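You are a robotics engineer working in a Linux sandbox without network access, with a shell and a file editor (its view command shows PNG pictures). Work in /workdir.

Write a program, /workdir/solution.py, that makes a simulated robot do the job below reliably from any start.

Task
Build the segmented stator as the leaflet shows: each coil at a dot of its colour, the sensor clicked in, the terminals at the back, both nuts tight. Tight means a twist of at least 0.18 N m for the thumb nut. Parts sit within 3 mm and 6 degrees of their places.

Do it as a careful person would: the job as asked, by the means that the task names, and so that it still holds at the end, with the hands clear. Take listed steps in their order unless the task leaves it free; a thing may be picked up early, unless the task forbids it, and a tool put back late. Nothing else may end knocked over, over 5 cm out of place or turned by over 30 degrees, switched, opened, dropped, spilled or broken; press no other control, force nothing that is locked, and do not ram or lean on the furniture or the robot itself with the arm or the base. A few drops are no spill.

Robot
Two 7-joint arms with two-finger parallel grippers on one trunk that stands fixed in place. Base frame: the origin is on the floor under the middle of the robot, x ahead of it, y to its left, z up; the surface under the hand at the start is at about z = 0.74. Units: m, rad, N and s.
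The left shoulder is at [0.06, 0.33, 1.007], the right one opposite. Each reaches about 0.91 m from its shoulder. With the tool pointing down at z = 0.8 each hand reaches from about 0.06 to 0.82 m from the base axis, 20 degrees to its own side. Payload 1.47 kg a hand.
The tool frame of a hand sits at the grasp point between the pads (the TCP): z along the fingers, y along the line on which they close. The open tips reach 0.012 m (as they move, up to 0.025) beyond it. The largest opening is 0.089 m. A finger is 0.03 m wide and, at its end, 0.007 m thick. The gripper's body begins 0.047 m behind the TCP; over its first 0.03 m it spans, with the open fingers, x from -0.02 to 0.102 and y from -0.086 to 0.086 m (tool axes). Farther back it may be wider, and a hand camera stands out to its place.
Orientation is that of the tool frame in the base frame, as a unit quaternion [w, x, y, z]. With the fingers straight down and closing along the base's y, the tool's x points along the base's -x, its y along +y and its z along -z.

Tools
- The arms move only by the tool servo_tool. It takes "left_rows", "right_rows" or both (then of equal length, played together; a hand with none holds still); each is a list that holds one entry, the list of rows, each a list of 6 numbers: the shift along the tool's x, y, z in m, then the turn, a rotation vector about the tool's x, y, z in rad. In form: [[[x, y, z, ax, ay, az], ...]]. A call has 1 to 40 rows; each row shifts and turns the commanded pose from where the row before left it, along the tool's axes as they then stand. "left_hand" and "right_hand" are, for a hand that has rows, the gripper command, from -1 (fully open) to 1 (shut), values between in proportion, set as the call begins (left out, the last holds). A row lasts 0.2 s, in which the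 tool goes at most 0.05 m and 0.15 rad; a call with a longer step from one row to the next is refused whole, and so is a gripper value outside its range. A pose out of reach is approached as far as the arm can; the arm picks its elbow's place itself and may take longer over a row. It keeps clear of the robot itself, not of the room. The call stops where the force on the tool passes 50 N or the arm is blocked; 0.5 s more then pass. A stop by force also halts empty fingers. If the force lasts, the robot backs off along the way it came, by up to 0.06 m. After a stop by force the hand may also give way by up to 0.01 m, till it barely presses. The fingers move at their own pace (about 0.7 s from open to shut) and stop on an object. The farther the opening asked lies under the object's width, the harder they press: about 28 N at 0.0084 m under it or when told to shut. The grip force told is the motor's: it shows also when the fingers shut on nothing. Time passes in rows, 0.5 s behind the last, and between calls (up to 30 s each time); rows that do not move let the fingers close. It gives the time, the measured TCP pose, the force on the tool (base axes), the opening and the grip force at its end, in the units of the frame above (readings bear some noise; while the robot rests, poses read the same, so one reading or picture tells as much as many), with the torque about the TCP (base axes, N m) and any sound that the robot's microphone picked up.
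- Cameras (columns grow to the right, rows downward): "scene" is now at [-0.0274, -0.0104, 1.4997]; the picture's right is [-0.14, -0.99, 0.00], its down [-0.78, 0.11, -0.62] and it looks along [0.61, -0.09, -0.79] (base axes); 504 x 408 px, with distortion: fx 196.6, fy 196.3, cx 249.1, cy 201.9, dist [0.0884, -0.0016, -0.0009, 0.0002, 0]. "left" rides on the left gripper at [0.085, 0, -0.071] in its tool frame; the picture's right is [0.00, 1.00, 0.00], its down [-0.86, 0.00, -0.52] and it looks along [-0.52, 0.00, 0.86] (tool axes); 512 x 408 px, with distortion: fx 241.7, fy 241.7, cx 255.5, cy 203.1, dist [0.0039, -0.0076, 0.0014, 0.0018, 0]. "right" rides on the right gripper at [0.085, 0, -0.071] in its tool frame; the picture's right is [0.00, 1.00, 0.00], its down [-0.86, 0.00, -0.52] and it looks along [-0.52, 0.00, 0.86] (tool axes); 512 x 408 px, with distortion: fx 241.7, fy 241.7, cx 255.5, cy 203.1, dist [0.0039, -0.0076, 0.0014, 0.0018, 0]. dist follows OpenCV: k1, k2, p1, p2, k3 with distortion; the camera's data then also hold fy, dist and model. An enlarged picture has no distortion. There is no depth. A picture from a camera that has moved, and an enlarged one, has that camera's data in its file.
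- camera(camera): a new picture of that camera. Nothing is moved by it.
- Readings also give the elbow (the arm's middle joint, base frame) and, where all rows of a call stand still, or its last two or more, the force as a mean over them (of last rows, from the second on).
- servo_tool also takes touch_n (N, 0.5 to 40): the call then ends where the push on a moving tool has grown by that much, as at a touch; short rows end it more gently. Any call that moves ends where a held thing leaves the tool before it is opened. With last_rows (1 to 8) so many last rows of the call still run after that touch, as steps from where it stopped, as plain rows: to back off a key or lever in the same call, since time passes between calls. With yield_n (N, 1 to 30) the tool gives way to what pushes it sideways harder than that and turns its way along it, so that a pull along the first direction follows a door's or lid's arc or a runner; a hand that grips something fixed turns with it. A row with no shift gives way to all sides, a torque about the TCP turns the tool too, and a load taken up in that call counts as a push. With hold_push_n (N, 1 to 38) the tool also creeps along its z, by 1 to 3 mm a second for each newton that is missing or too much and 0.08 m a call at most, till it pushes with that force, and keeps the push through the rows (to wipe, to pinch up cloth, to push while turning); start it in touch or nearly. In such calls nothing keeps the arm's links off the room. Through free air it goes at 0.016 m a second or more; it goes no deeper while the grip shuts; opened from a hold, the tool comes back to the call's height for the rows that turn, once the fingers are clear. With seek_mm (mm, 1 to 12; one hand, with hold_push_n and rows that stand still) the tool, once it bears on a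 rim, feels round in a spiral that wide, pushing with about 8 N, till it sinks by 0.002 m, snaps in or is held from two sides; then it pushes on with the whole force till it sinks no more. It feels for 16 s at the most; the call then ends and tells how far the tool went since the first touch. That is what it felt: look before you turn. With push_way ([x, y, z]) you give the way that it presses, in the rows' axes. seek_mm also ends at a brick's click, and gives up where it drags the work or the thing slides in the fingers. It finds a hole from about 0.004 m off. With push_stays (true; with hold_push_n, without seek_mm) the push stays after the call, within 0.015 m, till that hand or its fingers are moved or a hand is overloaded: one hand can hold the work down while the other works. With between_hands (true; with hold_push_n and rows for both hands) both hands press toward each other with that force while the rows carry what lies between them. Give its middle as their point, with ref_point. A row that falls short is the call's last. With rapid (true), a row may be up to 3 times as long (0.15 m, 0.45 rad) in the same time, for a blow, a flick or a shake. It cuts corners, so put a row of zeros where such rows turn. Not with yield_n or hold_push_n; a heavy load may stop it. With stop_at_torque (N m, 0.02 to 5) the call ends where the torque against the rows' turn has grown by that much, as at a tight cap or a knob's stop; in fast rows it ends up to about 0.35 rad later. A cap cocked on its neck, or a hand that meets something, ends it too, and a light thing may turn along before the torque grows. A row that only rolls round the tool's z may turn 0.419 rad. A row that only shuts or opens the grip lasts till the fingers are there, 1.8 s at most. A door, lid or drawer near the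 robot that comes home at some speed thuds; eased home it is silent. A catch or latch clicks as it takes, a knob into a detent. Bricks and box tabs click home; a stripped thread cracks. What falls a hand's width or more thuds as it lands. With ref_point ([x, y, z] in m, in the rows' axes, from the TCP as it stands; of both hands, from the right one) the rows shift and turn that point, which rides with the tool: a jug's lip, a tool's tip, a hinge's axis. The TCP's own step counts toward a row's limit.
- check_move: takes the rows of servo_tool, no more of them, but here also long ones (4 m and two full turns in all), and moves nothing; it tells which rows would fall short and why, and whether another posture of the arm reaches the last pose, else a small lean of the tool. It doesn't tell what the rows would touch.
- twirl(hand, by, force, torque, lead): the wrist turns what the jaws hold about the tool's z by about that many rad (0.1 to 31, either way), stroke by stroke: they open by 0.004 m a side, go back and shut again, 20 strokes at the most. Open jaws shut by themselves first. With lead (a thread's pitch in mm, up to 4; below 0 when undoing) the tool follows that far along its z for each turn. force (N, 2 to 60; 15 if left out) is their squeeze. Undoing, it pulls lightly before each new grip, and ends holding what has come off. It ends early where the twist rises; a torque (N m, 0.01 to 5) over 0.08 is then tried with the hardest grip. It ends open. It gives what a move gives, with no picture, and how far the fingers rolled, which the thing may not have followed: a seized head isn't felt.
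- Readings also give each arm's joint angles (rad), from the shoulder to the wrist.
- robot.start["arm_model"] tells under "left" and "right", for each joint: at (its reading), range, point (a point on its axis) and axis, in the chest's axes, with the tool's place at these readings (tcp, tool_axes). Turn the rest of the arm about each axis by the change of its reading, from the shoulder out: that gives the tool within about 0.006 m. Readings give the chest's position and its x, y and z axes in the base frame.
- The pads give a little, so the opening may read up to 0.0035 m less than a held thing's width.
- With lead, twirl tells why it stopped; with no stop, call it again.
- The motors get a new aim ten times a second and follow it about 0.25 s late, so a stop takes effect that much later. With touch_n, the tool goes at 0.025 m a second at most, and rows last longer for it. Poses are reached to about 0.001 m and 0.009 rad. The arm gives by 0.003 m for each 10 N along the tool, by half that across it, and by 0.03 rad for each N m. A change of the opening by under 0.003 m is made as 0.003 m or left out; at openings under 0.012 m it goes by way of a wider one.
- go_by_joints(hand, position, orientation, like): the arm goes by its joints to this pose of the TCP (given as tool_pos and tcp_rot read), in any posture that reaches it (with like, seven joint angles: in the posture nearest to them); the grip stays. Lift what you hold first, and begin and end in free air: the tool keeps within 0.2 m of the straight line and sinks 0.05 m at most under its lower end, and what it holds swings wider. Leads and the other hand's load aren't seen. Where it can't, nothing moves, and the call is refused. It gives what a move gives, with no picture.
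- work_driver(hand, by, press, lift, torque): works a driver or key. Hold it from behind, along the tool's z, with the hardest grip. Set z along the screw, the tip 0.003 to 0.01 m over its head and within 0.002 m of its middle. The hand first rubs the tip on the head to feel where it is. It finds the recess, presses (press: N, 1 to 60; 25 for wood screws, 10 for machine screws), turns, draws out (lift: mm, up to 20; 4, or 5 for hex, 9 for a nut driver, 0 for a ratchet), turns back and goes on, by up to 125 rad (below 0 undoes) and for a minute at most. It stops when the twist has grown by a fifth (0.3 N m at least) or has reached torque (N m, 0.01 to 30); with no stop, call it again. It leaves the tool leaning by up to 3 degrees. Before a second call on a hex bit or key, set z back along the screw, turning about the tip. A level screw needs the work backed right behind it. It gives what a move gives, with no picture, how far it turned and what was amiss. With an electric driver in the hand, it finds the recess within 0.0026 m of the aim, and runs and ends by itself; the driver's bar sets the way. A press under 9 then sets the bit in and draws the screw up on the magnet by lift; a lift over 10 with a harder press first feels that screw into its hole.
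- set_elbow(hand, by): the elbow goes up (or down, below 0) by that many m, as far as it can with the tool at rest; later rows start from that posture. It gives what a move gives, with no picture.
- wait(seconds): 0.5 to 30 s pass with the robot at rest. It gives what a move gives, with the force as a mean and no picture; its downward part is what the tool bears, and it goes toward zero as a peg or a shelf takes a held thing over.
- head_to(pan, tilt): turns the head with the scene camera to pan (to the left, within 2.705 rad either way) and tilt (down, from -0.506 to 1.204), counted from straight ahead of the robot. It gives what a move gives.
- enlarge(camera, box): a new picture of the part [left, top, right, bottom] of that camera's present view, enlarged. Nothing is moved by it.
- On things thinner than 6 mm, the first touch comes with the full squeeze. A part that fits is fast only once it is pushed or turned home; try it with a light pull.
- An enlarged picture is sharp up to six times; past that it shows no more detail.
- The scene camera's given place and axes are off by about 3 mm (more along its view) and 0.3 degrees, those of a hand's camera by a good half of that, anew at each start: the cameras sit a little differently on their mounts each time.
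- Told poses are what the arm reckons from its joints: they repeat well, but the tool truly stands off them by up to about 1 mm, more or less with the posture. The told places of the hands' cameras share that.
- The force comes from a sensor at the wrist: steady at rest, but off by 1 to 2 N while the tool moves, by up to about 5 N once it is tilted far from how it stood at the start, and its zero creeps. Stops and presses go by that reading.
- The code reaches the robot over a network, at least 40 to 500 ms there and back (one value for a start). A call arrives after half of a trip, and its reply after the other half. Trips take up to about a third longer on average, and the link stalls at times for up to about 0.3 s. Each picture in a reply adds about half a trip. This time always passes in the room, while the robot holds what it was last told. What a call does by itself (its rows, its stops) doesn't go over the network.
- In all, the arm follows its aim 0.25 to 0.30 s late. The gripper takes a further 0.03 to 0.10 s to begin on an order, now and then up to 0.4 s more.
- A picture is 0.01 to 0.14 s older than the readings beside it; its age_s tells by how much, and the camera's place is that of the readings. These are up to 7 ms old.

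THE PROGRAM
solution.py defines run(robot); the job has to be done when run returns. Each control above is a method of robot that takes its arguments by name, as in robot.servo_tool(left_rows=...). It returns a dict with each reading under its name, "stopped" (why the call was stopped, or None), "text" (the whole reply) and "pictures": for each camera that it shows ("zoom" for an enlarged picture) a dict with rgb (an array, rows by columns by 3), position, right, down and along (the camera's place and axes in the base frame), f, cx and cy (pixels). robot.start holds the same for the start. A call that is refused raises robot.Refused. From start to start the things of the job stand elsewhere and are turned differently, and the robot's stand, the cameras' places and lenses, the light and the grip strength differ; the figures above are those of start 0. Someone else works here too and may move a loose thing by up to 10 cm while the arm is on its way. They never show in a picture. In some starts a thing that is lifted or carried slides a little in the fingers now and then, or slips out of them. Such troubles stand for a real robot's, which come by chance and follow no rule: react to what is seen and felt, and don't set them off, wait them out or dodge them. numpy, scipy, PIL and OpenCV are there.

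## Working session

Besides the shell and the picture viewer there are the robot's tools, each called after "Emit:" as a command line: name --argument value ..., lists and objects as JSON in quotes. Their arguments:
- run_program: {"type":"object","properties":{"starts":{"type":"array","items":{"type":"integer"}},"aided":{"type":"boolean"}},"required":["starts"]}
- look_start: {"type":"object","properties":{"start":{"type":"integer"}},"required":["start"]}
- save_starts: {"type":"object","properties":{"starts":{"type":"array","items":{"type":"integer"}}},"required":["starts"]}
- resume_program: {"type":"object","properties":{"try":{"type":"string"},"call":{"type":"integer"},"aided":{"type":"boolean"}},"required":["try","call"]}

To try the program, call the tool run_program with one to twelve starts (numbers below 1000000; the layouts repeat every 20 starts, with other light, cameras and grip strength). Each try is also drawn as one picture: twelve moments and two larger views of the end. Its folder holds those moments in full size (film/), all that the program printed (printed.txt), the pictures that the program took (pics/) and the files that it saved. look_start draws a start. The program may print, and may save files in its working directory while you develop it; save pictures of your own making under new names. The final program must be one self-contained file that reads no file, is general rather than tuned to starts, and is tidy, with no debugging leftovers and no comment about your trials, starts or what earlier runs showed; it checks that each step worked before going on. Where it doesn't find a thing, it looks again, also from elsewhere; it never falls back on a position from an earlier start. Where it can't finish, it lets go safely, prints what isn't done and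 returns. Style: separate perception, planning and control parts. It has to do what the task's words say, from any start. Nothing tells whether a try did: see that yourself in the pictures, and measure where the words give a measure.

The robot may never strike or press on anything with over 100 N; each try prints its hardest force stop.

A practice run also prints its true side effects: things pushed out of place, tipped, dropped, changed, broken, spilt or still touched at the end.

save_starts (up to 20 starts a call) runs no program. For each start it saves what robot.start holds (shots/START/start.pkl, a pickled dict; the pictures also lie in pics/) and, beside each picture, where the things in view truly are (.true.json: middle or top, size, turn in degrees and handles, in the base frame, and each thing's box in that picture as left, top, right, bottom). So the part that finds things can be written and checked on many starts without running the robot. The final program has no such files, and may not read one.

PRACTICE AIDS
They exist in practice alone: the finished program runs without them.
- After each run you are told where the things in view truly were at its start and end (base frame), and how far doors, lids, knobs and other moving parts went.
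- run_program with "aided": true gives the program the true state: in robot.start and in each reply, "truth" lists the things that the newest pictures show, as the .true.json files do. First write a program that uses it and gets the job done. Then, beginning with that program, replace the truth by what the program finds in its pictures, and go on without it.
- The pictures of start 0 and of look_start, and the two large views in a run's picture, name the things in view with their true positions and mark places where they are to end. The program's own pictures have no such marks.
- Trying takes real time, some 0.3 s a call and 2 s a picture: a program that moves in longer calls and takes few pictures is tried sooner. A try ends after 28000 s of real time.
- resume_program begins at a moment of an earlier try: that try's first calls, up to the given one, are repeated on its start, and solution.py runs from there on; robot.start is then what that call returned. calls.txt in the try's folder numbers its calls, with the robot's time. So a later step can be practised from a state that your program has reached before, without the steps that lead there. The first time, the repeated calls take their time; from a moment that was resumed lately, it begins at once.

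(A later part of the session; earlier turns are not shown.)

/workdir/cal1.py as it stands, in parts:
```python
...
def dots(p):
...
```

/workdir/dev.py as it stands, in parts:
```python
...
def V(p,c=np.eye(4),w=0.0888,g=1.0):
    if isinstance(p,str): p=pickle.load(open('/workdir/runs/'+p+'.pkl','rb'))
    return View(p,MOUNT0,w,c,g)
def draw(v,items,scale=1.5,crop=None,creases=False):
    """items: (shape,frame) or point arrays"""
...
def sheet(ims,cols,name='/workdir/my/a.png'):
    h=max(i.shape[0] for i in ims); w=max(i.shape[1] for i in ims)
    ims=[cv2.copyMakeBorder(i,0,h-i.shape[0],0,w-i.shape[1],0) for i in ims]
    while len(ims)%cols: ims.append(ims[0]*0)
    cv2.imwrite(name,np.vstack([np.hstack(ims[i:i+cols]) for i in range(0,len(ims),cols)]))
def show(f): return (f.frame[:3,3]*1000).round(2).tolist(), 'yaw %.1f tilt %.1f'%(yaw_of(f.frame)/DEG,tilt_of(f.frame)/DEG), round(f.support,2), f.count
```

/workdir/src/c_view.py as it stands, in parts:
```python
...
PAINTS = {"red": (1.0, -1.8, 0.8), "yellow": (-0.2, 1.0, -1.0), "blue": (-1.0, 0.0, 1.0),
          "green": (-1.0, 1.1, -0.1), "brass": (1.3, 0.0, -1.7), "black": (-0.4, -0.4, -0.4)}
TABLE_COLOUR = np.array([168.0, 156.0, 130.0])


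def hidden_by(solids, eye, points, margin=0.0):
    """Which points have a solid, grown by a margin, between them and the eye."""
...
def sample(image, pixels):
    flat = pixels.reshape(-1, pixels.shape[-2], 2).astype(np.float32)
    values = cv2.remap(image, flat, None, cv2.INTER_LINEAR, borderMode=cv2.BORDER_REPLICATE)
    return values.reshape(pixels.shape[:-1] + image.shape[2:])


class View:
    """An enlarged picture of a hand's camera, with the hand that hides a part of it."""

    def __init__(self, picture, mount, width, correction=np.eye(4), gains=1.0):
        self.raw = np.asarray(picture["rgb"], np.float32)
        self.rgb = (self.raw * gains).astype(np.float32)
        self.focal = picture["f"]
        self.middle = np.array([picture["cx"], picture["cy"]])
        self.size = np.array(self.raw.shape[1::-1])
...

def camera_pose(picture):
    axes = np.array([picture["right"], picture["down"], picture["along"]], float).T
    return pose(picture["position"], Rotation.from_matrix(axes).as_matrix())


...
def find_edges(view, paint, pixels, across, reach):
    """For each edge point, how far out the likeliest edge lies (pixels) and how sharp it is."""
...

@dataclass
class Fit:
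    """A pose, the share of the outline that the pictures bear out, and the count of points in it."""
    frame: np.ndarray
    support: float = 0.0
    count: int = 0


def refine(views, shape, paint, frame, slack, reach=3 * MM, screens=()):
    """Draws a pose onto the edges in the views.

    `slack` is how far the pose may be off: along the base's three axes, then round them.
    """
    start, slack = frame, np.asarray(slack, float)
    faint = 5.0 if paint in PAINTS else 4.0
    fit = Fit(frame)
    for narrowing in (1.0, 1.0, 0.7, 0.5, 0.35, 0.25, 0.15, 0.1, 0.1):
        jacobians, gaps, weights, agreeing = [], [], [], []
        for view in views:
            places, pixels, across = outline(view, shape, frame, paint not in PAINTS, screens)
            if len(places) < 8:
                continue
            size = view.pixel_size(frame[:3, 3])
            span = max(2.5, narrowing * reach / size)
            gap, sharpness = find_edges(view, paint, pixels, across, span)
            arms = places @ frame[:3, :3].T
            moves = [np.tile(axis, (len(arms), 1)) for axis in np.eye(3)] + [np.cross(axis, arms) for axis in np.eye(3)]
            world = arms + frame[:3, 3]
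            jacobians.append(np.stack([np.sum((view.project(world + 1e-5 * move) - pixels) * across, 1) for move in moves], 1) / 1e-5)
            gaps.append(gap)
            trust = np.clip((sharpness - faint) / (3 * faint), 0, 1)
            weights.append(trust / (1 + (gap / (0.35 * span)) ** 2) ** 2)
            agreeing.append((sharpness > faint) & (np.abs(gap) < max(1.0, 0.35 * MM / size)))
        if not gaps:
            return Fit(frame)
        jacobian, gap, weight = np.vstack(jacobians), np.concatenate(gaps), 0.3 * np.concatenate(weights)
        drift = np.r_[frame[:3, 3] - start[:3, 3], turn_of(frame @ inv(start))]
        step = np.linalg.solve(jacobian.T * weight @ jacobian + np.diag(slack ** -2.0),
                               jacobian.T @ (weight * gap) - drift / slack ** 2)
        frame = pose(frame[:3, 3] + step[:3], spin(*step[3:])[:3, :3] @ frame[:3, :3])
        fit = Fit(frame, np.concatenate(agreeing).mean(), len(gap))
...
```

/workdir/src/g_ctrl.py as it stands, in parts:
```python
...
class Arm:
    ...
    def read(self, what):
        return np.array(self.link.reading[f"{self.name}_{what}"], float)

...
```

View /workdir/my/a.png

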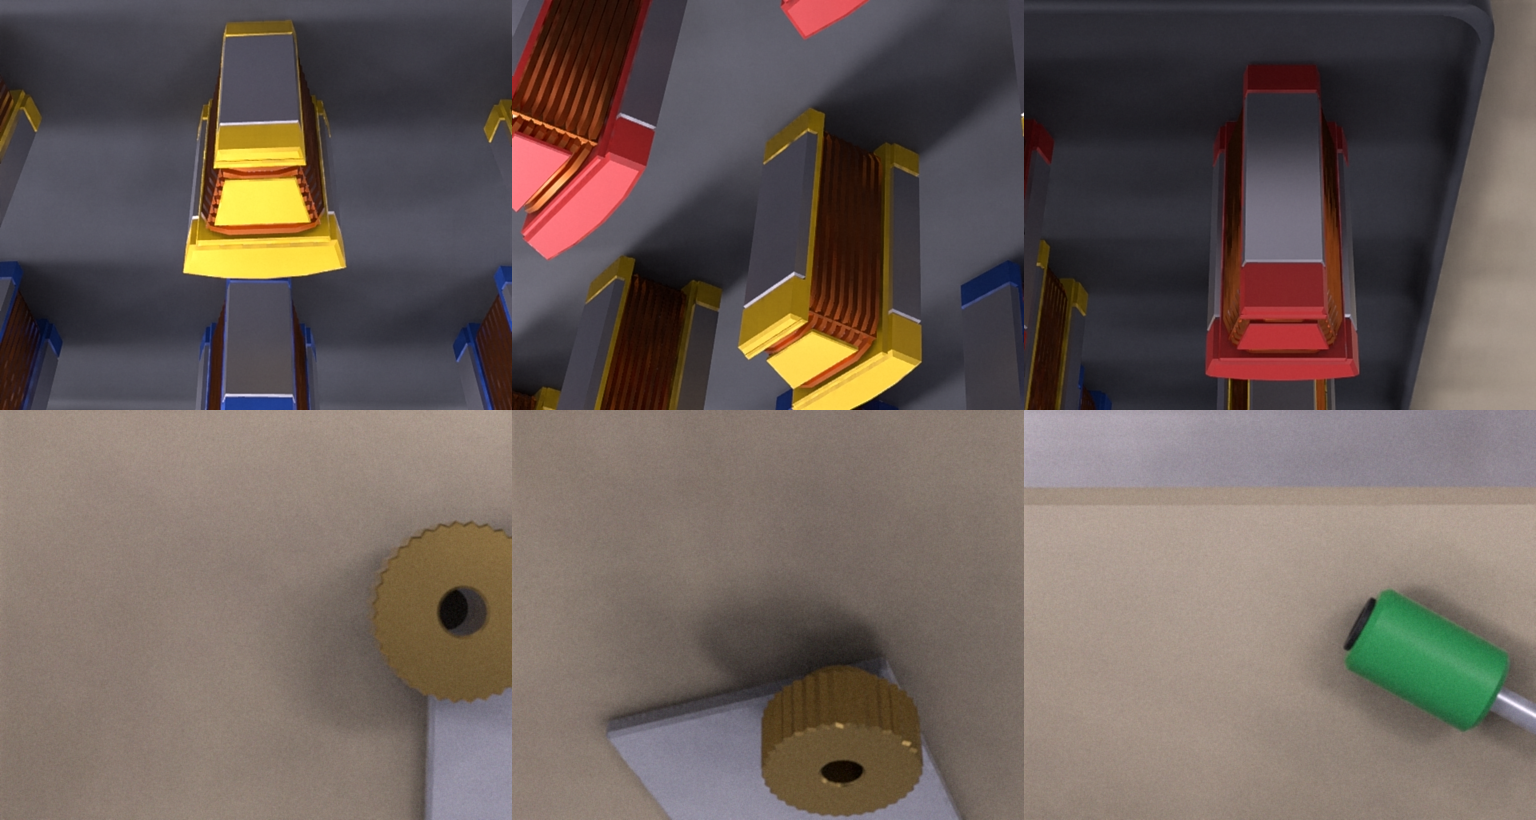

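```bash
cd /workdir && cp -r src src_old && cat > src/a_head.py <<'E'
"""Builds the segmented stator of the leaflet with two arms.

The file has five parts: shapes of the things, perception, planning, control
and the steps of the job. Lengths are in m, angles in rad, forces in N. A pose
is a 4 x 4 matrix in the base frame, and `a_in_b` is the pose of a in b's frame.
"""
import itertools
from dataclasses import dataclass, field, replace
from functools import lru_cache

import cv2
import numpy as np
from scipy import ndimage
from scipy.optimize import least_squares
from scipy.spatial import ConvexHull
from scipy.spatial.transform import Rotation

MM = 0.001
DEG = np.pi / 180
X, Y, UP = np.eye(3)
norm = np.linalg.norm
inv = np.linalg.inv


class Trouble(Exception):
    """A step did not work; the text says what was seen or felt."""


def pose(place=(0, 0, 0), turn=(0, 0, 0)):
    """Pose from a place and a rotation vector or matrix."""
    matrix = np.eye(4)
    turn = np.asarray(turn, float)
    matrix[:3, :3] = turn if turn.ndim == 2 else cv2.Rodrigues(turn)[0]
    matrix[:3, 3] = place
    return matrix


def shift(x=0.0, y=0.0, z=0.0):
    return pose((x, y, z))


def spin(x=0.0, y=0.0, z=0.0):
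    return pose(turn=(x, y, z))


def level(place, yaw=0.0):
    return pose(place, (0, 0, yaw))


def raised(frame, height):
    return shift(z=height) @ frame


def carry(frame, points):
    return np.asarray(points, float) @ frame[:3, :3].T + frame[:3, 3]


def turn_of(frame):
    return Rotation.from_matrix(frame[:3, :3]).as_rotvec()


def yaw_of(frame):
    return np.arctan2(frame[1, 0] - frame[0, 1], frame[0, 0] + frame[1, 1])


def tilt_of(frame):
    return np.arccos(np.clip(frame[2, 2], -1, 1))


def unit(vector):
    return vector / np.maximum(norm(vector, axis=-1, keepdims=True), 1e-12)


def wrap(angle):
    return (angle + np.pi) % (2 * np.pi) - np.pi


def apart(a, b):
    """Level distance between two poses."""
    return norm(a[:2, 3] - b[:2, 3])


def heading(angle):
    return np.array([np.cos(angle), np.sin(angle), 0.0])


def all_round(step):
    return np.arange(0, 2 * np.pi - 1e-6, step)


def circle(radius, z=0.0, count=48, centre=(0, 0), start=0.0, end=2 * np.pi):
    angles = start + (end - start) * (np.arange(count) + 0.5) / count
    return np.c_[centre[0] + radius * np.cos(angles), centre[1] + radius * np.sin(angles), np.full(count, z)]


def lattice(*axes):
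    return np.stack(np.meshgrid(*axes, indexing="ij"), -1).reshape(-1, len(axes)).astype(float)


DOWN = spin(y=np.pi)
E
cat > src/b_shapes.py <<'E'


# =============================================================================
# Shapes of the things and of the hand
# =============================================================================

class Shape:
    """Convex solids, points on their surfaces, and points on the edges that a picture can show.

    An edge point is a row of 12 numbers: its place, the edge's way and the
    normals of the two faces that meet there.
    """

    def __init__(self):
        self.solids = []
        self.points = np.zeros((0, 3))
        self.edges = np.zeros((0, 12))

    def add_points(self, points):
        points = np.vstack([self.points, points])
        self.points = points[np.unique(np.round(points / (1.5 * MM)), axis=0, return_index=True)[1]]
        return self

    def solid(self, corners, spacing=None):
        """Adds a convex solid; with a spacing, its edges are looked for."""
        hull = ConvexHull(corners)
        self.solids.append(planes_of(corners))
        points, rows = [corners[hull.vertices]], [self.edges]
        for face, neighbours in enumerate(hull.neighbors):
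            for other in neighbours[neighbours > face]:
                normals = hull.equations[[face, other], :3]
                a, b = corners[np.intersect1d(hull.simplices[face], hull.simplices[other])]
                points.append(np.linspace(a, b, int(norm(b - a) / (3 * MM)) + 2))
                if spacing and normals[0] @ normals[1] < 0.9999:
                    count = int(round(norm(b - a) / spacing + 0.2))
                    for along in (np.arange(count) + 0.5) / max(count, 1):
                        rows.append(np.r_[a + along * (b - a), unit(b - a), normals.ravel()][None])
        self.edges = np.vstack(rows)
        return self.add_points(np.vstack(points))

    def wall(self, line, low, high, inward=False):
        """Adds the edges of an upright wall along a line that runs to the left round the thing."""
        ways = unit(np.gradient(line, axis=0, edge_order=2))
        sides = np.cross(ways, UP) * (-1 if inward else 1)
        for z, face in ((high, UP), (low, -UP)):
            if z is not None:
                places = np.c_[line[:, :2], np.full(len(line), z)]
                self.edges = np.vstack([self.edges, np.c_[places, ways, np.tile(face, (len(line), 1)), sides]])
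                self.add_points(places)
        return self

    def placed(self, frame):
        """The solids' planes with the thing at a pose."""
        return [planes @ inv(frame) for planes in self.solids]

    def lowest(self, frame):
        return carry(frame, self.points)[:, 2].min()


def planes_of(corners):
    return np.unique(ConvexHull(corners).equations.round(6), axis=0)


def prism(outline, *heights):
    return np.array([(x, y, z) for z in heights for x, y in outline], float)


def lathe(*profile, centre=(0, 0), count=32):
    return np.vstack([circle(radius, z, count, centre) for radius, z in profile])


def mirrored(*half):
    return list(half) + [(x, -y) for x, y in half if y]


# The housing's frame is in the middle of its rim, x toward the back.
ROUGH_TABLE_Z = 0.74
RIM_HEIGHT = 48 * MM
DOT_RADIUS, DOT_SIZE = 56.7 * MM, 3 * MM
SLOT_ANGLES = (15 + 30 * np.arange(12)) * DEG
SLOT_FLOOR, MANDREL_TOP = -40 * MM, -12 * MM
STUD_RADIUS, STUD_TOP = 65.5 * MM, 52 * MM
SOCKET = np.array([-69.3, 0.0, 0.0]) * MM

# A coil's frame is in its middle, x toward its wide back.
COIL_HALF, COIL_LENGTH, COIL_RADIUS = 26 * MM, 23.6 * MM, 39.25 * MM

# A ring's frame is in the middle of its top, with the ears on y.
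RING_OUTER, RING_INNER, RING_THICKNESS = 55 * MM, 37.75 * MM, 5 * MM
TERMINALS = {"red": 30 * DEG, "yellow": 0.0, "blue": -30 * DEG}

# The frames of the nut and the sensor are in the middle of what is gripped, z up.
NUT_RADIUS, NUT_HALF, NUT_FOOT = 12.9 * MM, 5 * MM, 11 * MM
SENSOR_RADIUS, SENSOR_HALF, SENSOR_TIP = 6.9 * MM, 10.75 * MM, 28 * MM
POST_RADIUS, POST_HEIGHT = 7 * MM, 24 * MM


def housing_shape():
    """The housing on its plate, and the leaflet's stand behind it."""
    shape = Shape()
    shape.add_points(lattice(np.arange(-80, 81, 4), np.arange(-80, 81, 4), [-40]) * MM)
    shape.add_points(lattice([190], np.arange(-160, 161, 6), np.arange(-48, 200, 6)) * MM)
    shape.add_points(lathe(*[(r * MM, 0) for r in (52, 56, 60)], *[(61 * MM, -z * MM) for z in range(4, 40, 4)], count=120))
    shape.add_points(lathe(*[(r * MM, MANDREL_TOP) for r in range(3, 28, 4)], count=48))
    shape.solid(lathe((8.7 * MM, SLOT_FLOOR), (8.7 * MM, 0), centre=SOCKET, count=16))
    for centre in ((0, STUD_RADIUS), (0, -STUD_RADIUS)):
        shape.solid(lathe((8 * MM, SLOT_FLOOR), (8 * MM, 0), centre=centre, count=16))
        shape.solid(lathe((3.2 * MM, 0), (3.2 * MM, STUD_TOP), centre=centre, count=12))
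    for centre in lattice([-70 * MM, 70 * MM], [-70 * MM, 70 * MM]):
        shape.add_points(circle(4 * MM, SLOT_FLOOR + 5 * MM, 8, centre))
    return shape


def coil_shape():
    shoe = mirrored((-11.8, 6.3), (-10.0, 6.75))
    shoe_end = mirrored((-11.2, 5.85), (-10.2, 6.1))
    yoke = mirrored((4.8, 11.3), (10.0, 12.9), (11.35, 6.5), (11.8, 0))
    yoke_end = mirrored((5.3, 10.8), (9.6, 12.2), (10.7, 6.3), (11.1, 0))
    shape = Shape()
    for end in (1, -1):
        for wide, narrow in ((shoe, shoe_end), (yoke, yoke_end)):
            shape.solid(np.vstack([prism(wide, 18 * end, 25.1 * end), prism(narrow, 26 * end)]) * MM, 1.2 * MM)
    for flange in (mirrored((-10, 6.7), (-9, 7.0)), mirrored((3.7, 10.3), (4.8, 10.6))):
        shape.solid(prism(flange, -25.3, 25.3) * MM, 2.5 * MM)
    shape.solid(prism(mirrored((-6.4, 5.3), (1.4, 7.3)), 24.5, 25.6) * MM, 1.2 * MM)
    for outline, height in ((shoe, 18), (yoke, 18), (mirrored((-8.9, 6.2), (3.6, 9.2)), 24)):
        shape.solid(prism(outline, -height, height) * MM)
    return shape


def hoop_shape():
    """A ring without its ears."""
    shape = Shape().wall(circle(RING_OUTER, 0, 72), -RING_THICKNESS, 0)
    return shape.wall(circle(RING_INNER, 0, 60), -RING_THICKNESS, 0, inward=True)


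def ring_shape(colour):
    shape = Shape()
    low = -RING_THICKNESS
    gaps = sorted([-90 * DEG, 90 * DEG] + ([TERMINALS[colour]] if colour in TERMINALS else []))
    for start, end in zip(gaps, gaps[1:] + [gaps[0] + 2 * np.pi]):
        shape.wall(circle(RING_OUTER, 0, int((end - start) / 0.06), (0, 0), start + 0.17, end - 0.17), low, 0)
    shape.wall(circle(RING_INNER, 0, 60), low, 0, inward=True)
    shape.add_points(lathe((43 * MM, 0), (49 * MM, 0), (RING_OUTER, 0), count=90))
    for side in (-1, 1):
        centre = (0, side * STUD_RADIUS)
        shape.wall(circle(9.2 * MM, 0, 26, centre, side * np.pi / 2 - 2.0, side * np.pi / 2 + 2.0), low, 0)
        shape.wall(circle(4 * MM, 0, 16, centre), low, 0, inward=True)
    if colour in TERMINALS:
        centre = STUD_RADIUS * heading(TERMINALS[colour])
        shape.solid(lathe((6.5 * MM, low), (6.5 * MM, 12 * MM), centre=centre, count=16), 2 * MM)
        shape.solid(lathe((4 * MM, 0), (4 * MM, 24 * MM), centre=centre, count=8))
    return shape


def nut_shape():
    shape = Shape().solid(lathe((NUT_RADIUS, -NUT_HALF), (NUT_RADIUS, NUT_HALF), count=48), 1.5 * MM)
    shape.solid(lathe((6.5 * MM, -NUT_FOOT), (6.5 * MM, -NUT_HALF), count=24), 1.5 * MM)
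    return shape.wall(circle(3.3 * MM, 0, 20), None, NUT_HALF, inward=True)


def sensor_shape():
    radius, half = SENSOR_RADIUS, SENSOR_HALF
    body = lathe((radius - 0.5 * MM, -half), (radius, 0.5 * MM - half), (radius, half - MM), (radius - MM, half))
    return Shape().solid(body, 1.2 * MM).solid(lathe((2 * MM, -SENSOR_TIP), (2 * MM, -half), count=12))


def finger_reach(width):
    """How far the finger tips stand beyond the TCP at an opening."""
    return np.sqrt((55 * MM) ** 2 - (width / 2 - 9 * MM) ** 2) - 29.85 * MM


@dataclass
class HandShape:
    """The hand in the tool frame; its last solid is the camera."""
    corners: np.ndarray
    solids: list


@lru_cache(maxsize=None)
def hand_shape(width):
    half, tip = width / 2 / MM, finger_reach(width) / MM
    finger = [lattice((-15, 15), (half, half + 7), (tip - 43, tip)),
              lattice((-8, 8), (half + 7, half + 13.5), (tip - 50, tip - 6)),
              lattice((-15, 15), (half + 3, half + 19), (tip - 72, tip - 39)),
              np.vstack([lattice((-10, 10), (half + 7, half + 19), (tip - 42,)),
                         lattice((-10, 10), (half + 7, min(half + 54, 87)), (tip - 66, tip - 80))])]
    body = [np.vstack([lattice((-24, 24), (-54, 54), (-47,)), lattice((-38, 38), (-56, 56), (-150,))]),
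            lattice((-45, 45), (-45, 45), (-260, -150)),
            lattice((64, 104), (-19, 19), (-125, -66))]
    parts = [corners * (1, side, 1) * MM for corners in finger for side in (1, -1)] + [corners * MM for corners in body]
    return HandShape(np.vstack(parts), [planes_of(corners) for corners in parts])


@dataclass(eq=False)
class Grasp:
    """The tool's pose in a thing's frame, the width there, and how much it is disliked."""
    tool: np.ndarray
    width: float
    cost: float


def pinch(tips, way, across, width, cost=0.0):
    """Both grasps that bring the middle of the finger tips to a point."""
    way = unit(np.asarray(way, float))
    tool = pose(np.asarray(tips) - way * finger_reach(width), np.c_[np.cross(across, way), across, way])
    return [Grasp(tool, width, cost), Grasp(tool @ spin(z=np.pi), width, cost)]


def leaning(side, angle):
    """The way of a hand that comes from a thing's top and leans toward a side."""
    return -np.cos(angle) * UP - np.sin(angle) * np.asarray(side, float)


def coil_grasps():
    grasps = []
    for aside in (0, 3, -3, 6, -6):
        grasps += pinch((0, aside * MM, COIL_HALF - 9 * MM), -UP, X, COIL_LENGTH, abs(aside) / 10)
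    for side, across, width in ((Y, X, COIL_LENGTH), (-Y, X, COIL_LENGTH), (X, Y, 25.6 * MM), (-X, Y, 25.6 * MM)):
        for lean, height, depth in itertools.product((45, 55, 35, 90, 135), (12, 0), (1, -3, 5)):
            way = leaning(side, lean * DEG)
            cost = 6 + abs(lean - 45) / 20 + abs(depth - 1) / 8
            grasps += pinch(height * MM * UP + depth * MM * way + 4 * MM * X * (across is Y), way, across, width, cost)
    return grasps


def ring_grasps(colour):
    grasps = []
    width = RING_OUTER - np.sqrt(RING_INNER ** 2 - (15 * MM) ** 2)
    for angle, depth in itertools.product(all_round(15 * DEG), (5.0, 3.5)):
        tips = (RING_OUTER - width / 2) * heading(angle) - depth * MM * UP
        grasps += pinch(tips, -UP, heading(angle), width, (5.0 - depth) / 1.5)
    return grasps


def nut_grasps():
    grasps = []
    for angle, depth in itertools.product(all_round(30 * DEG)[:6], (4, 0)):
        grasps += pinch(-depth * MM * UP, -UP, heading(angle), 2 * NUT_RADIUS, (4 - depth) / 4)
    for side, lean in itertools.product((X, -X), (20, 45, 90, 135, 180)):
        way = leaning(side, lean * DEG)
        grasps += pinch(4 * MM * way, way, Y, 2 * NUT_RADIUS, 6 + lean / 45)
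    return grasps


def sensor_grasps():
    grasps = []
    for angle in all_round(30 * DEG)[:6]:
        grasps += pinch(-2 * MM * UP, -UP, heading(angle), 2 * SENSOR_RADIUS)
    for lean, along, depth in itertools.product((45, 55, 35, 90, 135), (2, -3, 7, -8, 12), (5.4, 3.5)):
        way = leaning(X, lean * DEG)
        corner = np.array([-depth, 0, along]) * MM
        tips = corner if lean == 90 else corner + 15 * MM * unit(X - (X @ way) * way)
        cost = 1 + abs(lean - 45) / 15 + abs(along - 2) / 5 + (5.4 - depth) / 2
        grasps += pinch(tips, way, Y, 2 * SENSOR_RADIUS, cost)
    for along in (19, -19):
        grasps += pinch(np.array([-5.4, 0, along]) * MM, -X, Y, 2 * SENSOR_RADIUS, 9)
    return grasps + pinch(np.array([-5.0, 0, -28]) * MM, -X, Y, 4 * MM, 10)


@dataclass(eq=False)
class Kind:
    """A sort of part.

    `rests` are the turns in which it can lie, the usual one first; `heart` is
    the middle of its paint; `drop` is how far over its seat it may be let go.
    """
    name: str
    paint: str
    shape: Shape
    grasps: list
    rests: list
    count: int = 1
    drop: float = 0.0
    heart: tuple = (0, 0, 0)
    round: bool = False

    def resting(self, rest, place, yaw):
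        """Its pose on a level surface at a place."""
        return level(np.asarray(place) - self.shape.lowest(rest) * UP, yaw) @ rest


def make_kinds():
    on_side = [spin(y=np.pi / 2), spin(y=-np.pi / 2)]
    on_side += [spin(x=side * np.pi / 2) @ spin(z=side * 15 * DEG) for side in (1, -1)]
    coil, grasps = coil_shape(), coil_grasps()
    coils = {colour: Kind(f"{colour} coil", colour, coil, grasps, [np.eye(4)] + on_side, 4, 11 * MM, (MM, 0, 23 * MM))
             for colour in ("red", "yellow", "blue")}
    rings = {colour: Kind(f"{colour} ring", colour, ring_shape(colour), ring_grasps(colour), [np.eye(4)], drop=2 * MM)
             for colour in ("black", "red", "yellow", "blue", "grey")}
    sensor = Kind("sensor", "green", sensor_shape(), sensor_grasps(), [spin(y=-np.pi / 2), np.eye(4)], drop=6 * MM, round=True)
    nut = Kind("thumb nut", "brass", nut_shape(), nut_grasps(), [spin(y=-a * DEG) for a in (0, 43, 90, 180)], 2, round=True)
    return coils, rings, sensor, nut


COILS, RINGS, SENSOR, NUT = make_kinds()
HOUSING, HOOP = housing_shape(), hoop_shape()
POST = Shape().solid(lathe((POST_RADIUS, -POST_HEIGHT), (POST_RADIUS, 0), count=16), 2 * MM)
E
python - <<'E'
import re
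s=open('/workdir/src/c_view.py').read()
a=s.index('class View:'); b=s.index('def camera_pose')
s=s[:a]+'''@dataclass
class Map:
    """A picture laid onto a level: colours, places and which cells are seen. Rows run along x."""
    rgb: np.ndarray
    places: np.ndarray
    seen: np.ndarray
    step: float

    def peaks(self, score, least, spacing):
        """The places and scores of a score's summits, the highest first."""
        score = np.where(self.seen, score, 0)
        summits = (score > least) & (score == ndimage.maximum_filter(score, int(spacing / self.step)))
        order = np.argsort(-score[summits])
        return list(zip(self.places[summits][order], score[summits][order]))

    def filtered(self, image, points, weights=1.0):
        """For each cell, the weighted mean of an image at points around it."""
        cells = np.round(points[:, :2] / self.step).astype(int)
        reach = np.abs(cells).max()
        kernel = np.zeros((2 * reach + 1, 2 * reach + 1), np.float32)
        np.add.at(kernel, tuple((cells + reach).T), weights / len(points))
        return cv2.filter2D(np.float32(image * self.seen), -1, kernel, borderType=cv2.BORDER_CONSTANT)


class View:
    """An enlarged picture of a hand's camera, with the hand that hides a part of it."""

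    def __init__(self, picture, mount, width, correction=np.eye(4), gains=1.0):
        self.raw = np.asarray(picture["rgb"], np.float32)
        self.focal = picture["f"]
        self.middle = np.array([picture["cx"], picture["cy"]])
        self.size = np.array(self.raw.shape[1::-1])
        self.told = camera_pose(picture)
        self.tool = self.told @ inv(mount)
        self.hand = [planes @ inv(self.tool) for planes in hand_shape(round(width, 4)).solids[:-2]]
        self.correct(correction, gains)

    def correct(self, correction, gains):
        self.rgb = (self.raw * gains).astype(np.float32)
        self.camera = self.told @ correction
        self.eye = self.camera[:3, 3]
        self.fields = {}

    def project(self, points, camera=None):
        camera = self.camera if camera is None else camera
        local = (points - camera[:3, 3]) @ camera[:3, :3]
        return self.middle + self.focal * local[..., :2] / np.maximum(local[..., 2:], 0.005)

    def on_level(self, pixels, z):
        """Where the rays of pixels meet a height."""
        pixels = np.asarray(pixels, float)
        rays = np.concatenate([(pixels - self.middle) / self.focal, np.ones_like(pixels[..., :1])], -1) @ self.camera[:3, :3].T
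        return self.eye + rays * (z - self.eye[2]) / np.minimum(rays[..., 2:], -1e-3)

    def pixel_size(self, point):
        return (point - self.eye) @ self.camera[:3, 2] / self.focal

    def shows(self, points, margin=1.5 * MM):
        points = np.atleast_2d(points)
        pixels = self.project(points)
        inside = np.all((pixels > 3) & (pixels < self.size - 4), axis=1)
        return inside & ~hidden_by(self.hand, self.eye, points, margin)

    def colours(self, points):
        return sample(self.field("colour"), self.project(points))

    def field(self, paint):
        """The picture as the strength of a paint, or in colour for a thing without one."""
        if paint not in self.fields:
            image = self.rgb @ np.float32(PAINTS[paint]) if paint in PAINTS else self.rgb
            self.fields[paint] = cv2.GaussianBlur(image, (0, 0), 0.8)
        return self.fields[paint]

    def map(self, z, centre=None, half=0.39, step=1.5 * MM):
        centre = self.on_level(self.middle, z) if centre is None else centre
        span = np.arange(-round(half / step), round(half / step) + 1) * step
        places = lattice(centre[0] + span, centre[1] + span, [z]).reshape(len(span), len(span), 3)
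        coarse = places[::4, ::4]
        seen = self.shows(coarse.reshape(-1, 3), 3 * MM).reshape(coarse.shape[:2])
        seen = ndimage.binary_erosion(seen, border_value=1).repeat(4, 0).repeat(4, 1)[:len(span), :len(span)]
        return Map(self.colours(places), places, seen, step)


'''+s[b:]
open('/workdir/src/c_view.py','w').write(s)
E
cat > src/d_find.py <<'E'


def contrast(view, kind, frame, shifts):
    """Of a pose's shifts, the one whose outline lies best on edges, with its score from 0 to 1."""
    _, pixels, across = outline(view, kind.shape, frame, kind.paint not in PAINTS)
    if len(pixels) < 12:
        return 0.0, frame
    thin = slice(None, None, 1 + len(pixels) // 250)
    offsets = view.project(frame[:3, 3] + shifts) - view.project(frame[:3, 3])
    middles, image = pixels[thin] + offsets[:, None], view.field(kind.paint)
    reach = max(1.0, 0.8 * MM / view.pixel_size(frame[:3, 3]))
    drop = sample(image, middles - reach * across[thin]) - sample(image, middles + reach * across[thin])
    drop = drop if kind.paint in PAINTS else norm(drop, axis=-1)
    scores = np.tanh(drop / 25).mean(axis=1)
    return scores.max(), shift(*shifts[scores.argmax()]) @ frame


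def best_fit(views, kind, frames, shifts, slack, tries=3):
    """The best fit that grows from any of several guesses; the last view ranks them."""
    ranked = sorted((contrast(views[-1], kind, frame, shifts) for frame in frames), key=lambda guess: -guess[0])
    fits = [refine(views, kind.shape, kind.paint, frame, slack, 2 * MM) for _, frame in ranked[:tries]]
    return max(fits, key=lambda fit: fit.support * contrast(views[-1], kind, fit.frame, np.zeros((1, 3)))[0])


def painted(rgb, paint):
    """Which of some colours are a paint."""
    hue, saturation, value = np.moveaxis(cv2.cvtColor(np.atleast_3d(np.float32(rgb)), cv2.COLOR_RGB2HSV), -1, 0)
    if paint == "black":
        return (value < 95) & (saturation < 0.35)
    if paint == "grey":
        return (value >= 95) & (saturation < 0.16)
    middle, spread, palest = HUES[paint]
    return (np.abs(wrap((hue - middle) * DEG)) < spread * DEG) & (saturation > palest) & (value > 40)


def commonest_paint(colours, paints):
    shares = {paint: painted(colours[None], paint).mean() for paint in paints}
    paint = max(shares, key=shares.get)
    return paint if shares[paint] > 0.5 else None


def dot_places(housing):
    return carry(housing, circle(DOT_RADIUS, 0, 12))


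def find_housing(view, z, centre=None, half=0.39, step=1.5 * MM):
    """The housing by its ring of twelve dots, its yaw known up to a twelfth of a turn; or None."""
    plan = view.map(z, centre, half, step)
    chroma = plan.rgb.max(axis=2) - plan.rgb.min(axis=2)
    spots = cv2.morphologyEx(chroma, cv2.MORPH_TOPHAT, np.ones((int(11 * MM / step),) * 2, np.uint8))
    spots = np.minimum(cv2.GaussianBlur(spots, (0, 0), 1.2 * MM / step) / 40, 1)
    found = []
    for yaw in np.arange(-15, 15, 1.5) * DEG:
        points = carry(spin(z=yaw - 7.5 * DEG), circle(DOT_RADIUS, 0, 24))
        score = plan.filtered(spots, points, np.resize([-2.0, 2.0], 24))
        found += [(height, level(place, yaw)) for place, height in plan.peaks(score, 0.5, 0.05)[:1]]
    return max(found, key=lambda each: each[0])[1] if found else None


def face_back(view, housing):
    """Turns the housing's frame by whole slots until the sensor's socket is at its front."""
    def socket_score(frame):
        hole, boss = (view.colours(carry(frame, circle(radius, 0, 12, SOCKET))).mean(axis=1) for radius in (0.7 * MM, 5.5 * MM))
        return np.percentile(boss, 20) - hole.mean()
    return max((housing @ spin(z=slots * 30 * DEG) for slots in range(-2, 3)), key=socket_score)


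def table_gains(view, housing):
    """The gains that give the bench round the housing its known colour."""
    points = carry(housing, lathe(*[(radius, -RIM_HEIGHT) for radius in np.arange(0.125, 0.17, 0.005)], count=90))
    colours = sample(view.raw, view.project(points[view.shows(points)]))
    logs = np.log(colours + 5)
    tints = logs - 0.8 * logs.mean(axis=1, keepdims=True)
    alike = norm(tints[:, None] - tints[None], axis=-1) < 0.04
    warm = tints[:, 0] - tints[:, 2] > np.percentile(tints[:, 0] - tints[:, 2], 35)
    return TABLE_COLOUR / np.median(colours[alike[(alike.sum(axis=1) * warm).argmax()]], axis=0)


def read_dots(views, housing):
    """The colour of each slot's dot."""
    spots = dot_places(housing)[:, None] + circle(MM, 0, 6)
    colours = np.concatenate([view.colours(spots) for view in views], axis=1)
    return [commonest_paint(each, COILS) for each in colours]


def dot_pixels(view, housing, paints):
    """The slots whose dots a view shows whole, and the pixels of their middles."""
    found = {}
    for slot, (centre, paint) in enumerate(zip(dot_places(housing), paints)):
        border = centre + circle(DOT_SIZE, 0, 20)
        if not view.shows(border).all():
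            continue
        pixels, middle, size = view.project(border), view.project(centre), view.pixel_size(centre)
        across, offset = unit(pixels - middle), np.zeros(2)
        for reach in (2.5 * MM, 1.5 * MM, MM):
            gap, sharpness = find_edges(view, paint, pixels + offset, across, max(2.5, reach / size))
            terms, sharp = np.c_[across, np.ones(len(gap))], sharpness > 15
            change = np.linalg.lstsq(terms[sharp], gap[sharp], rcond=None)[0]
            offset += change[:2]
        if sharp.mean() > 0.9 and np.std(gap - terms @ change) * size < 0.25 * MM and abs(change[2]) * size < 0.6 * MM:
            found[slot] = middle + offset
    return found


def fit_housing(sightings, housing, slack, camera_slack=None):
    """Fits the housing's place and yaw, and with a slack for it the camera's mounting, to views of the dots.

    Gives the housing's pose, the camera's correction and the misfit that is left, in m.
    """
    def unpack(numbers):
        frame = level(housing[:3, 3] + numbers[:3], yaw_of(housing) + numbers[3])
        return frame, pose(numbers[4:7], numbers[7:]) if camera_slack is not None else np.eye(4)

    def misfits(numbers):
        frame, correction = unpack(numbers)
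        places = dot_places(frame)
        return np.concatenate([(view.project(places[slot], view.camera @ correction) - pixel) * view.pixel_size(places[slot])
                               for view, pixels in sightings for slot, pixel in pixels.items()])

    slacks = np.r_[slack, camera_slack if camera_slack is not None else []]

    def residuals(numbers):
        gaps = misfits(numbers) / (0.25 * MM)
        return np.r_[gaps / (1 + (gaps / 3) ** 2) ** 0.25, numbers / slacks]

    numbers = least_squares(residuals, np.zeros(len(slacks)), x_scale=np.minimum(slacks, 0.01)).x
    return *unpack(numbers), np.sqrt(np.mean(misfits(numbers) ** 2))


@dataclass(eq=False)
class Thing:
    """A loose part where it was last seen, and the grasps that have failed on it there."""
    kind: Kind
    frame: np.ndarray
    support: float
    failed: list = field(default_factory=list)

    @property
    def points(self):
        return carry(self.frame, self.kind.shape.points)


def turn_ring(view, kind, frame):
    """Turns a ring in its own plane until its ears lie on those in the view."""
    turns = [frame @ spin(z=yaw) for yaw in all_round(3 * DEG)]
    ears = kind.shape.edges[norm(kind.shape.edges[:, :2], axis=1) > RING_OUTER + MM]
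    bare = Shape()
    bare.edges, bare.solids = ears, kind.shape.solids
    return max(turns, key=lambda turned: contrast(view, replace(kind, shape=bare), turned, np.zeros((1, 3)))[0])


def find_rings(view, table_z, kinds):
    """Rings by their two circles."""
    plan = view.map(table_z + 14 * MM)
    along_x, along_y = cv2.Sobel(plan.rgb, -1, 0, 1) / 8, cv2.Sobel(plan.rgb, -1, 1, 0) / 8
    doubled = np.sum((along_x + 1j * along_y) ** 2, axis=2)
    doubled /= np.abs(doubled) + 12
    parts = [cv2.GaussianBlur(np.float32(part), (0, 0), 1.2) for part in (doubled.real, doubled.imag)]
    scores = []
    for radius in (RING_OUTER, RING_INNER):
        points = circle(radius, 0, 180)
        twice = 2 * np.arctan2(points[:, 1], points[:, 0])
        scores.append(plan.filtered(parts[0], points, np.cos(twice)) + plan.filtered(parts[1], points, np.sin(twice)))
    things = []
    slack = [0.01, 0.01, 0.01, 0.15, 0.15, 0.1]
    for place, _ in plan.peaks(np.minimum(*scores), 0.25, 0.06)[:8]:
        middle = place + circle((RING_OUTER + RING_INNER) / 2)
        seen = view.shows(middle)
        kind = RINGS.get(commonest_paint(view.colours(middle[seen]), RINGS)) if seen.mean() > 0.75 else None
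        if kind in kinds:
            frame = refine([view], HOOP, kind.paint, level(place), slack, 5 * MM).frame
            fit = refine([view], kind.shape, kind.paint, turn_ring(view, kind, frame), slack, 2 * MM)
            things.append(Thing(kind, fit.frame, fit.support))
    return things


def find_small(view, kind, floor_z, rests, known):
    """Coils, nuts or the sensor by their paint, leaving out what belongs to things that are known."""
    plan = view.map(floor_z + carry(kind.resting(rests[0], (0, 0, 0), 0), kind.heart)[2])
    density = cv2.GaussianBlur(np.float32(painted(plan.rgb, kind.paint) & plan.seen), (0, 0), 4.5 * MM / plan.step)
    span = np.arange(-6, 6.1, 1.0) * MM
    taken = [view.project(points) for points in known]
    things = []
    for place, _ in plan.peaks(density, 0.25, 0.02)[:24]:
        pixel, size = view.project(place), view.pixel_size(place)
        if any(norm(pixels - pixel, axis=1).min() * size < 4 * MM for pixels in taken):
            continue
        guesses = []
        for rest in rests:
            endless = kind.round and abs(rest[2, 2]) > 0.99
            for yaw in [0.0] if endless else all_round(15 * DEG):
                frame = kind.resting(rest, (0, 0, floor_z), yaw)
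                heart = carry(frame, kind.heart)
                guesses.append(shift(*(view.on_level(pixel, heart[2]) - heart)) @ frame)
        fit = best_fit([view], kind, guesses, lattice(span, span, [0]), [5 * MM, 5 * MM, 2 * MM, 0.04, 0.04, 0.2])
        things.append(Thing(kind, fit.frame, fit.support))
        if fit.support > 0.6:
            taken.append(view.project(things[-1].points))
    return things
E
python - <<'E'
s=open('/workdir/src/c_view.py').read()
s=s.replace('''TABLE_COLOUR = np.array([168.0, 156.0, 130.0])
''','''# Each paint's hue and how far that strays, in degrees, and its least saturation.
HUES = {"red": (357, 13, 0.4), "yellow": (48, 12, 0.5), "blue": (222, 25, 0.45), "green": (135, 30, 0.35), "brass": (38, 12, 0.42)}
TABLE_COLOUR = np.array([168.0, 156.0, 130.0])
''')
open('/workdir/src/c_view.py','w').write(s)
E
cat > t4.py <<'E'
from dev import *
ims=[]
for k in map(int,sys.argv[1:]):
    d=pickle.load(open(f'data/s{k}.pkl','rb')); truth={t['name']:t for t in d['start']['truth']}
    t0=time.time(); v=V(d['housing']); H=find_housing(v,0.788); H=find_housing(v,0.788,H[:3,3],0.08,0.5*MM); H=face_back(v,H)
    g=table_gains(v,H); v.correct(np.eye(4),g); paints=read_dots([v],H); px=dot_pixels(v,H,[p or 'red' for p in paints])
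    H,_,mis=fit_housing([(v,px)],H,[.01,.01,.01,.1])
    print(k,H[:3,3],round(yaw_of(H)/DEG,1),g.round(2),''.join((p or '?')[0] for p in paints),len(px),round(mis*1e3,2),round(time.time()-t0,1))
    for n in ('black','red','yellow','blue','grey'):
        if n not in d: continue
        v=V(d[n],g=g); t0=time.time()
        for t in find_rings(v,0.74,list(RINGS.values())): print('   ',n,t.kind.name,show(Fit(t.frame,t.support)),round(time.time()-t0,1))
    v=V(d['front'],g=g); it=[]
    for kind in (SENSOR,NUT):
        t0=time.time()
        for t in find_small(v,kind,0.742,kind.rests,[carry(H,HOUSING.points[HOUSING.points[:,0]<0.1])]): print('   ',t.kind.name,show(Fit(t.frame,t.support)),round(time.time()-t0,1)); it.append((kind.shape,t.frame))
    ims.append(draw(v,it,1))
    v=V(d['tray'],g=g); it=[]
    for kind in COILS.values():
        t0=time.time(); ts=find_small(v,kind,0.744,kind.rests[:1],[])
        print('   ',kind.name,[(round(t.support,2),round(yaw_of(t.frame)/DEG)) for t in ts],round(time.time()-t0,1)); it+=[(kind.shape,t.frame) for t in ts]
    ims.append(draw(v,it,1))
sheet(ims,3)
E
python t4.py 0 4 17
```

```text
0 [ 0.6435 -0.0108  0.7899] -0.1 [0.94 0.97 0.89] ??brr??????? 4 0.06 0.5
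    black black ring ([511.5, -223.23, 763.38], 'yaw -175.0 tilt 0.6', np.float64(0.84), 0) 0.2
    red red ring ([488.42, -409.46, 764.08], 'yaw -39.0 tilt 0.7', np.float64(0.79), 0) 0.2
    yellow yellow ring ([671.01, -208.25, 763.78], 'yaw 5.3 tilt 0.6', np.float64(0.77), 0) 0.2
    blue blue ring ([729.06, -484.74, 757.33], 'yaw -174.6 tilt 5.4', np.float64(0.75), 0) 0.2
    grey grey ring ([683.0, 192.69, 751.22], 'yaw 29.9 tilt 4.1', np.float64(0.27), 0) 0.2
    sensor ([405.7, -9.29, 748.18], 'yaw -120.1 tilt 89.5', np.float64(0.87), 0) 0.1
    thumb nut ([498.09, 94.73, 752.56], 'yaw -0.1 tilt 0.1', np.float64(1.0), 0) 0.3
    thumb nut ([458.4, -72.95, 752.48], 'yaw 0.4 tilt 0.4', np.float64(0.85), 0) 0.3
    thumb nut ([492.69, 149.94, 754.87], 'yaw 63.3 tilt 90.0', np.float64(0.32), 0) 0.3
    thumb nut ([487.44, 158.88, 755.27], 'yaw -106.2 tilt 90.0', np.float64(0.34), 0) 0.3
    red coil [(np.float64(0.8), 3), (np.float64(0.91), 5), (np.float64(0.79), -1), (np.float64(0.8), 9)] 0.5
    yellow coil [(np.float64(0.76), 1), (np.float64(0.74), 5), (np.float64(0.62), 3), (np.float64(0.77), -3), (np.float64(0.22), 93)] 0.6
    blue coil [(np.float64(0.39), -1), (np.float64(0.84), -7), (np.float64(0.93), -3), (np.float64(0.89), 1)] 0.6
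4 [ 0.5944 -0.0099  0.7866] -0.1 [1.03 1.07 1.08] ??brryy????? 6 0.05 0.6
    black black ring ([421.83, -234.09, 760.61], 'yaw -178.8 tilt 0.9', np.float64(0.78), 0) 0.2
    red red ring ([402.24, -483.55, 756.06], 'yaw -134.1 tilt 8.3', np.float64(0.77), 0) 0.2
    yellow yellow ring ([614.71, -139.59, 760.03], 'yaw -41.2 tilt 2.0', np.float64(0.79), 0) 0.2
    blue blue ring ([633.74, -349.76, 755.2], 'yaw -5.5 tilt 10.0', np.float64(0.8), 0) 0.2
    grey grey ring ([667.69, 232.06, 757.67], 'yaw -144.2 tilt 3.7', np.float64(0.32), 0) 0.2
    sensor ([409.96, 77.04, 748.46], 'yaw -5.1 tilt 90.0', np.float64(0.91), 0) 0.1
    thumb nut ([463.5, 87.64, 754.21], 'yaw 172.0 tilt 42.7', np.float64(0.9), 0) 0.2
    thumb nut ([433.12, -78.92, 752.49], 'yaw -0.8 tilt 0.5', np.float64(0.69), 0) 0.2
    red coil [(np.float64(0.74), 5), (np.float64(0.79), 9), (np.float64(0.82), 14), (np.float64(0.78), 11)] 0.5
    yellow coil [(np.float64(0.76), 6), (np.float64(0.15), 107), (np.float64(0.8), 10), (np.float64(0.76), 8), (np.float64(0.77), 4)] 0.7
    blue coil [(np.float64(0.93), 3), (np.float64(0.85), 0), (np.float64(0.79), 8), (np.float64(0.82), 5)] 0.5
17 [ 0.5952 -0.0607  0.7877] 0.0 [0.88 0.93 0.93] ???????????? 4 0.04 0.5
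    black black ring ([434.28, -302.3, 761.32], 'yaw -178.1 tilt 1.0', np.float64(0.83), 0) 0.2
    red red ring ([420.63, -501.31, 761.79], 'yaw -74.2 tilt 0.8', np.float64(0.86), 0) 0.2
    yellow yellow ring ([620.48, -257.64, 760.63], 'yaw 73.0 tilt 11.5', np.float64(0.71), 0) 0.2
    blue blue ring ([675.09, -549.79, 755.73], 'yaw 119.3 tilt 8.1', np.float64(0.82), 0) 0.2
    grey grey ring ([661.81, 123.88, 759.64], 'yaw 179.1 tilt 0.6', np.float64(0.89), 0) 0.2
    sensor ([377.94, -106.3, 748.39], 'yaw 13.1 tilt 90.0', np.float64(0.96), 0) 0.1
    thumb nut ([518.99, 37.73, 754.31], 'yaw -117.3 tilt 89.1', np.float64(0.8), 0) 0.2
    thumb nut ([463.38, -186.91, 754.09], 'yaw 116.9 tilt 42.9', np.float64(0.85), 0) 0.2
    red coil [(np.float64(0.76), -4), (np.float64(0.77), -1), (np.float64(0.74), 4), (np.float64(0.8), 1)] 0.5
    yellow coil [(np.float64(0.8), -7), (np.float64(0.8), -4), (np.float64(0.72), -1), (np.float64(0.85), 1)] 0.5
    blue coil [(np.float64(0.92), -6), (np.float64(0.9), -9), (np.float64(0.78), -4), (np.float64(0.81), -2)] 0.5
```

```bash
cd /workdir && cat > t3.py <<'E'
from dev import *
ims=[]
for k in (0,4,17):
    d=pickle.load(open(f'data/s{k}.pkl','rb'))
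    v=V(d['housing']); H=find_housing(v,0.788); print(H[:3,3],yaw_of(H)/DEG); H=find_housing(v,0.788,H[:3,3],0.08,0.5*MM);print(H[:3,3],yaw_of(H)/DEG)
    ims.append(draw(v,[dot_places(H)],1))
    print(v.colours(dot_places(H)).round().astype(int).tolist())
a=cv2.imread('my/a.png'); sheet(ims+[a[i*410:(i+1)*410,j*512:(j+1)*512] for i in range(2) for j in range(3)],3)
E
python t3.py
```

```text
[ 0.6423 -0.0078  0.788 ] 0.0
[ 0.6448 -0.0073  0.788 ] 0.0
[[219, 178, 94], [68, 89, 168], [64, 83, 158], [174, 75, 80], [180, 83, 91], [219, 182, 114], [216, 185, 135], [131, 138, 195], [117, 125, 180], [141, 138, 159], [183, 112, 126], [213, 178, 111]]
[ 0.5941 -0.0124  0.788 ] 0.0
[ 0.5931 -0.0124  0.788 ] -1.5
[[180, 152, 98], [77, 93, 145], [53, 72, 131], [169, 53, 50], [179, 60, 56], [209, 166, 49], [208, 164, 54], [73, 92, 155], [104, 114, 154], [114, 109, 113], [170, 131, 132], [173, 152, 115]]
[ 0.5973 -0.0619  0.788 ] 0.0
[ 0.5978 -0.0604  0.788 ] 0.0
[[225, 184, 98], [105, 117, 168], [111, 120, 167], [192, 114, 115], [199, 118, 119], [234, 195, 122], [228, 188, 109], [108, 121, 179], [104, 118, 175], [141, 135, 142], [193, 100, 100], [226, 183, 96]]
```

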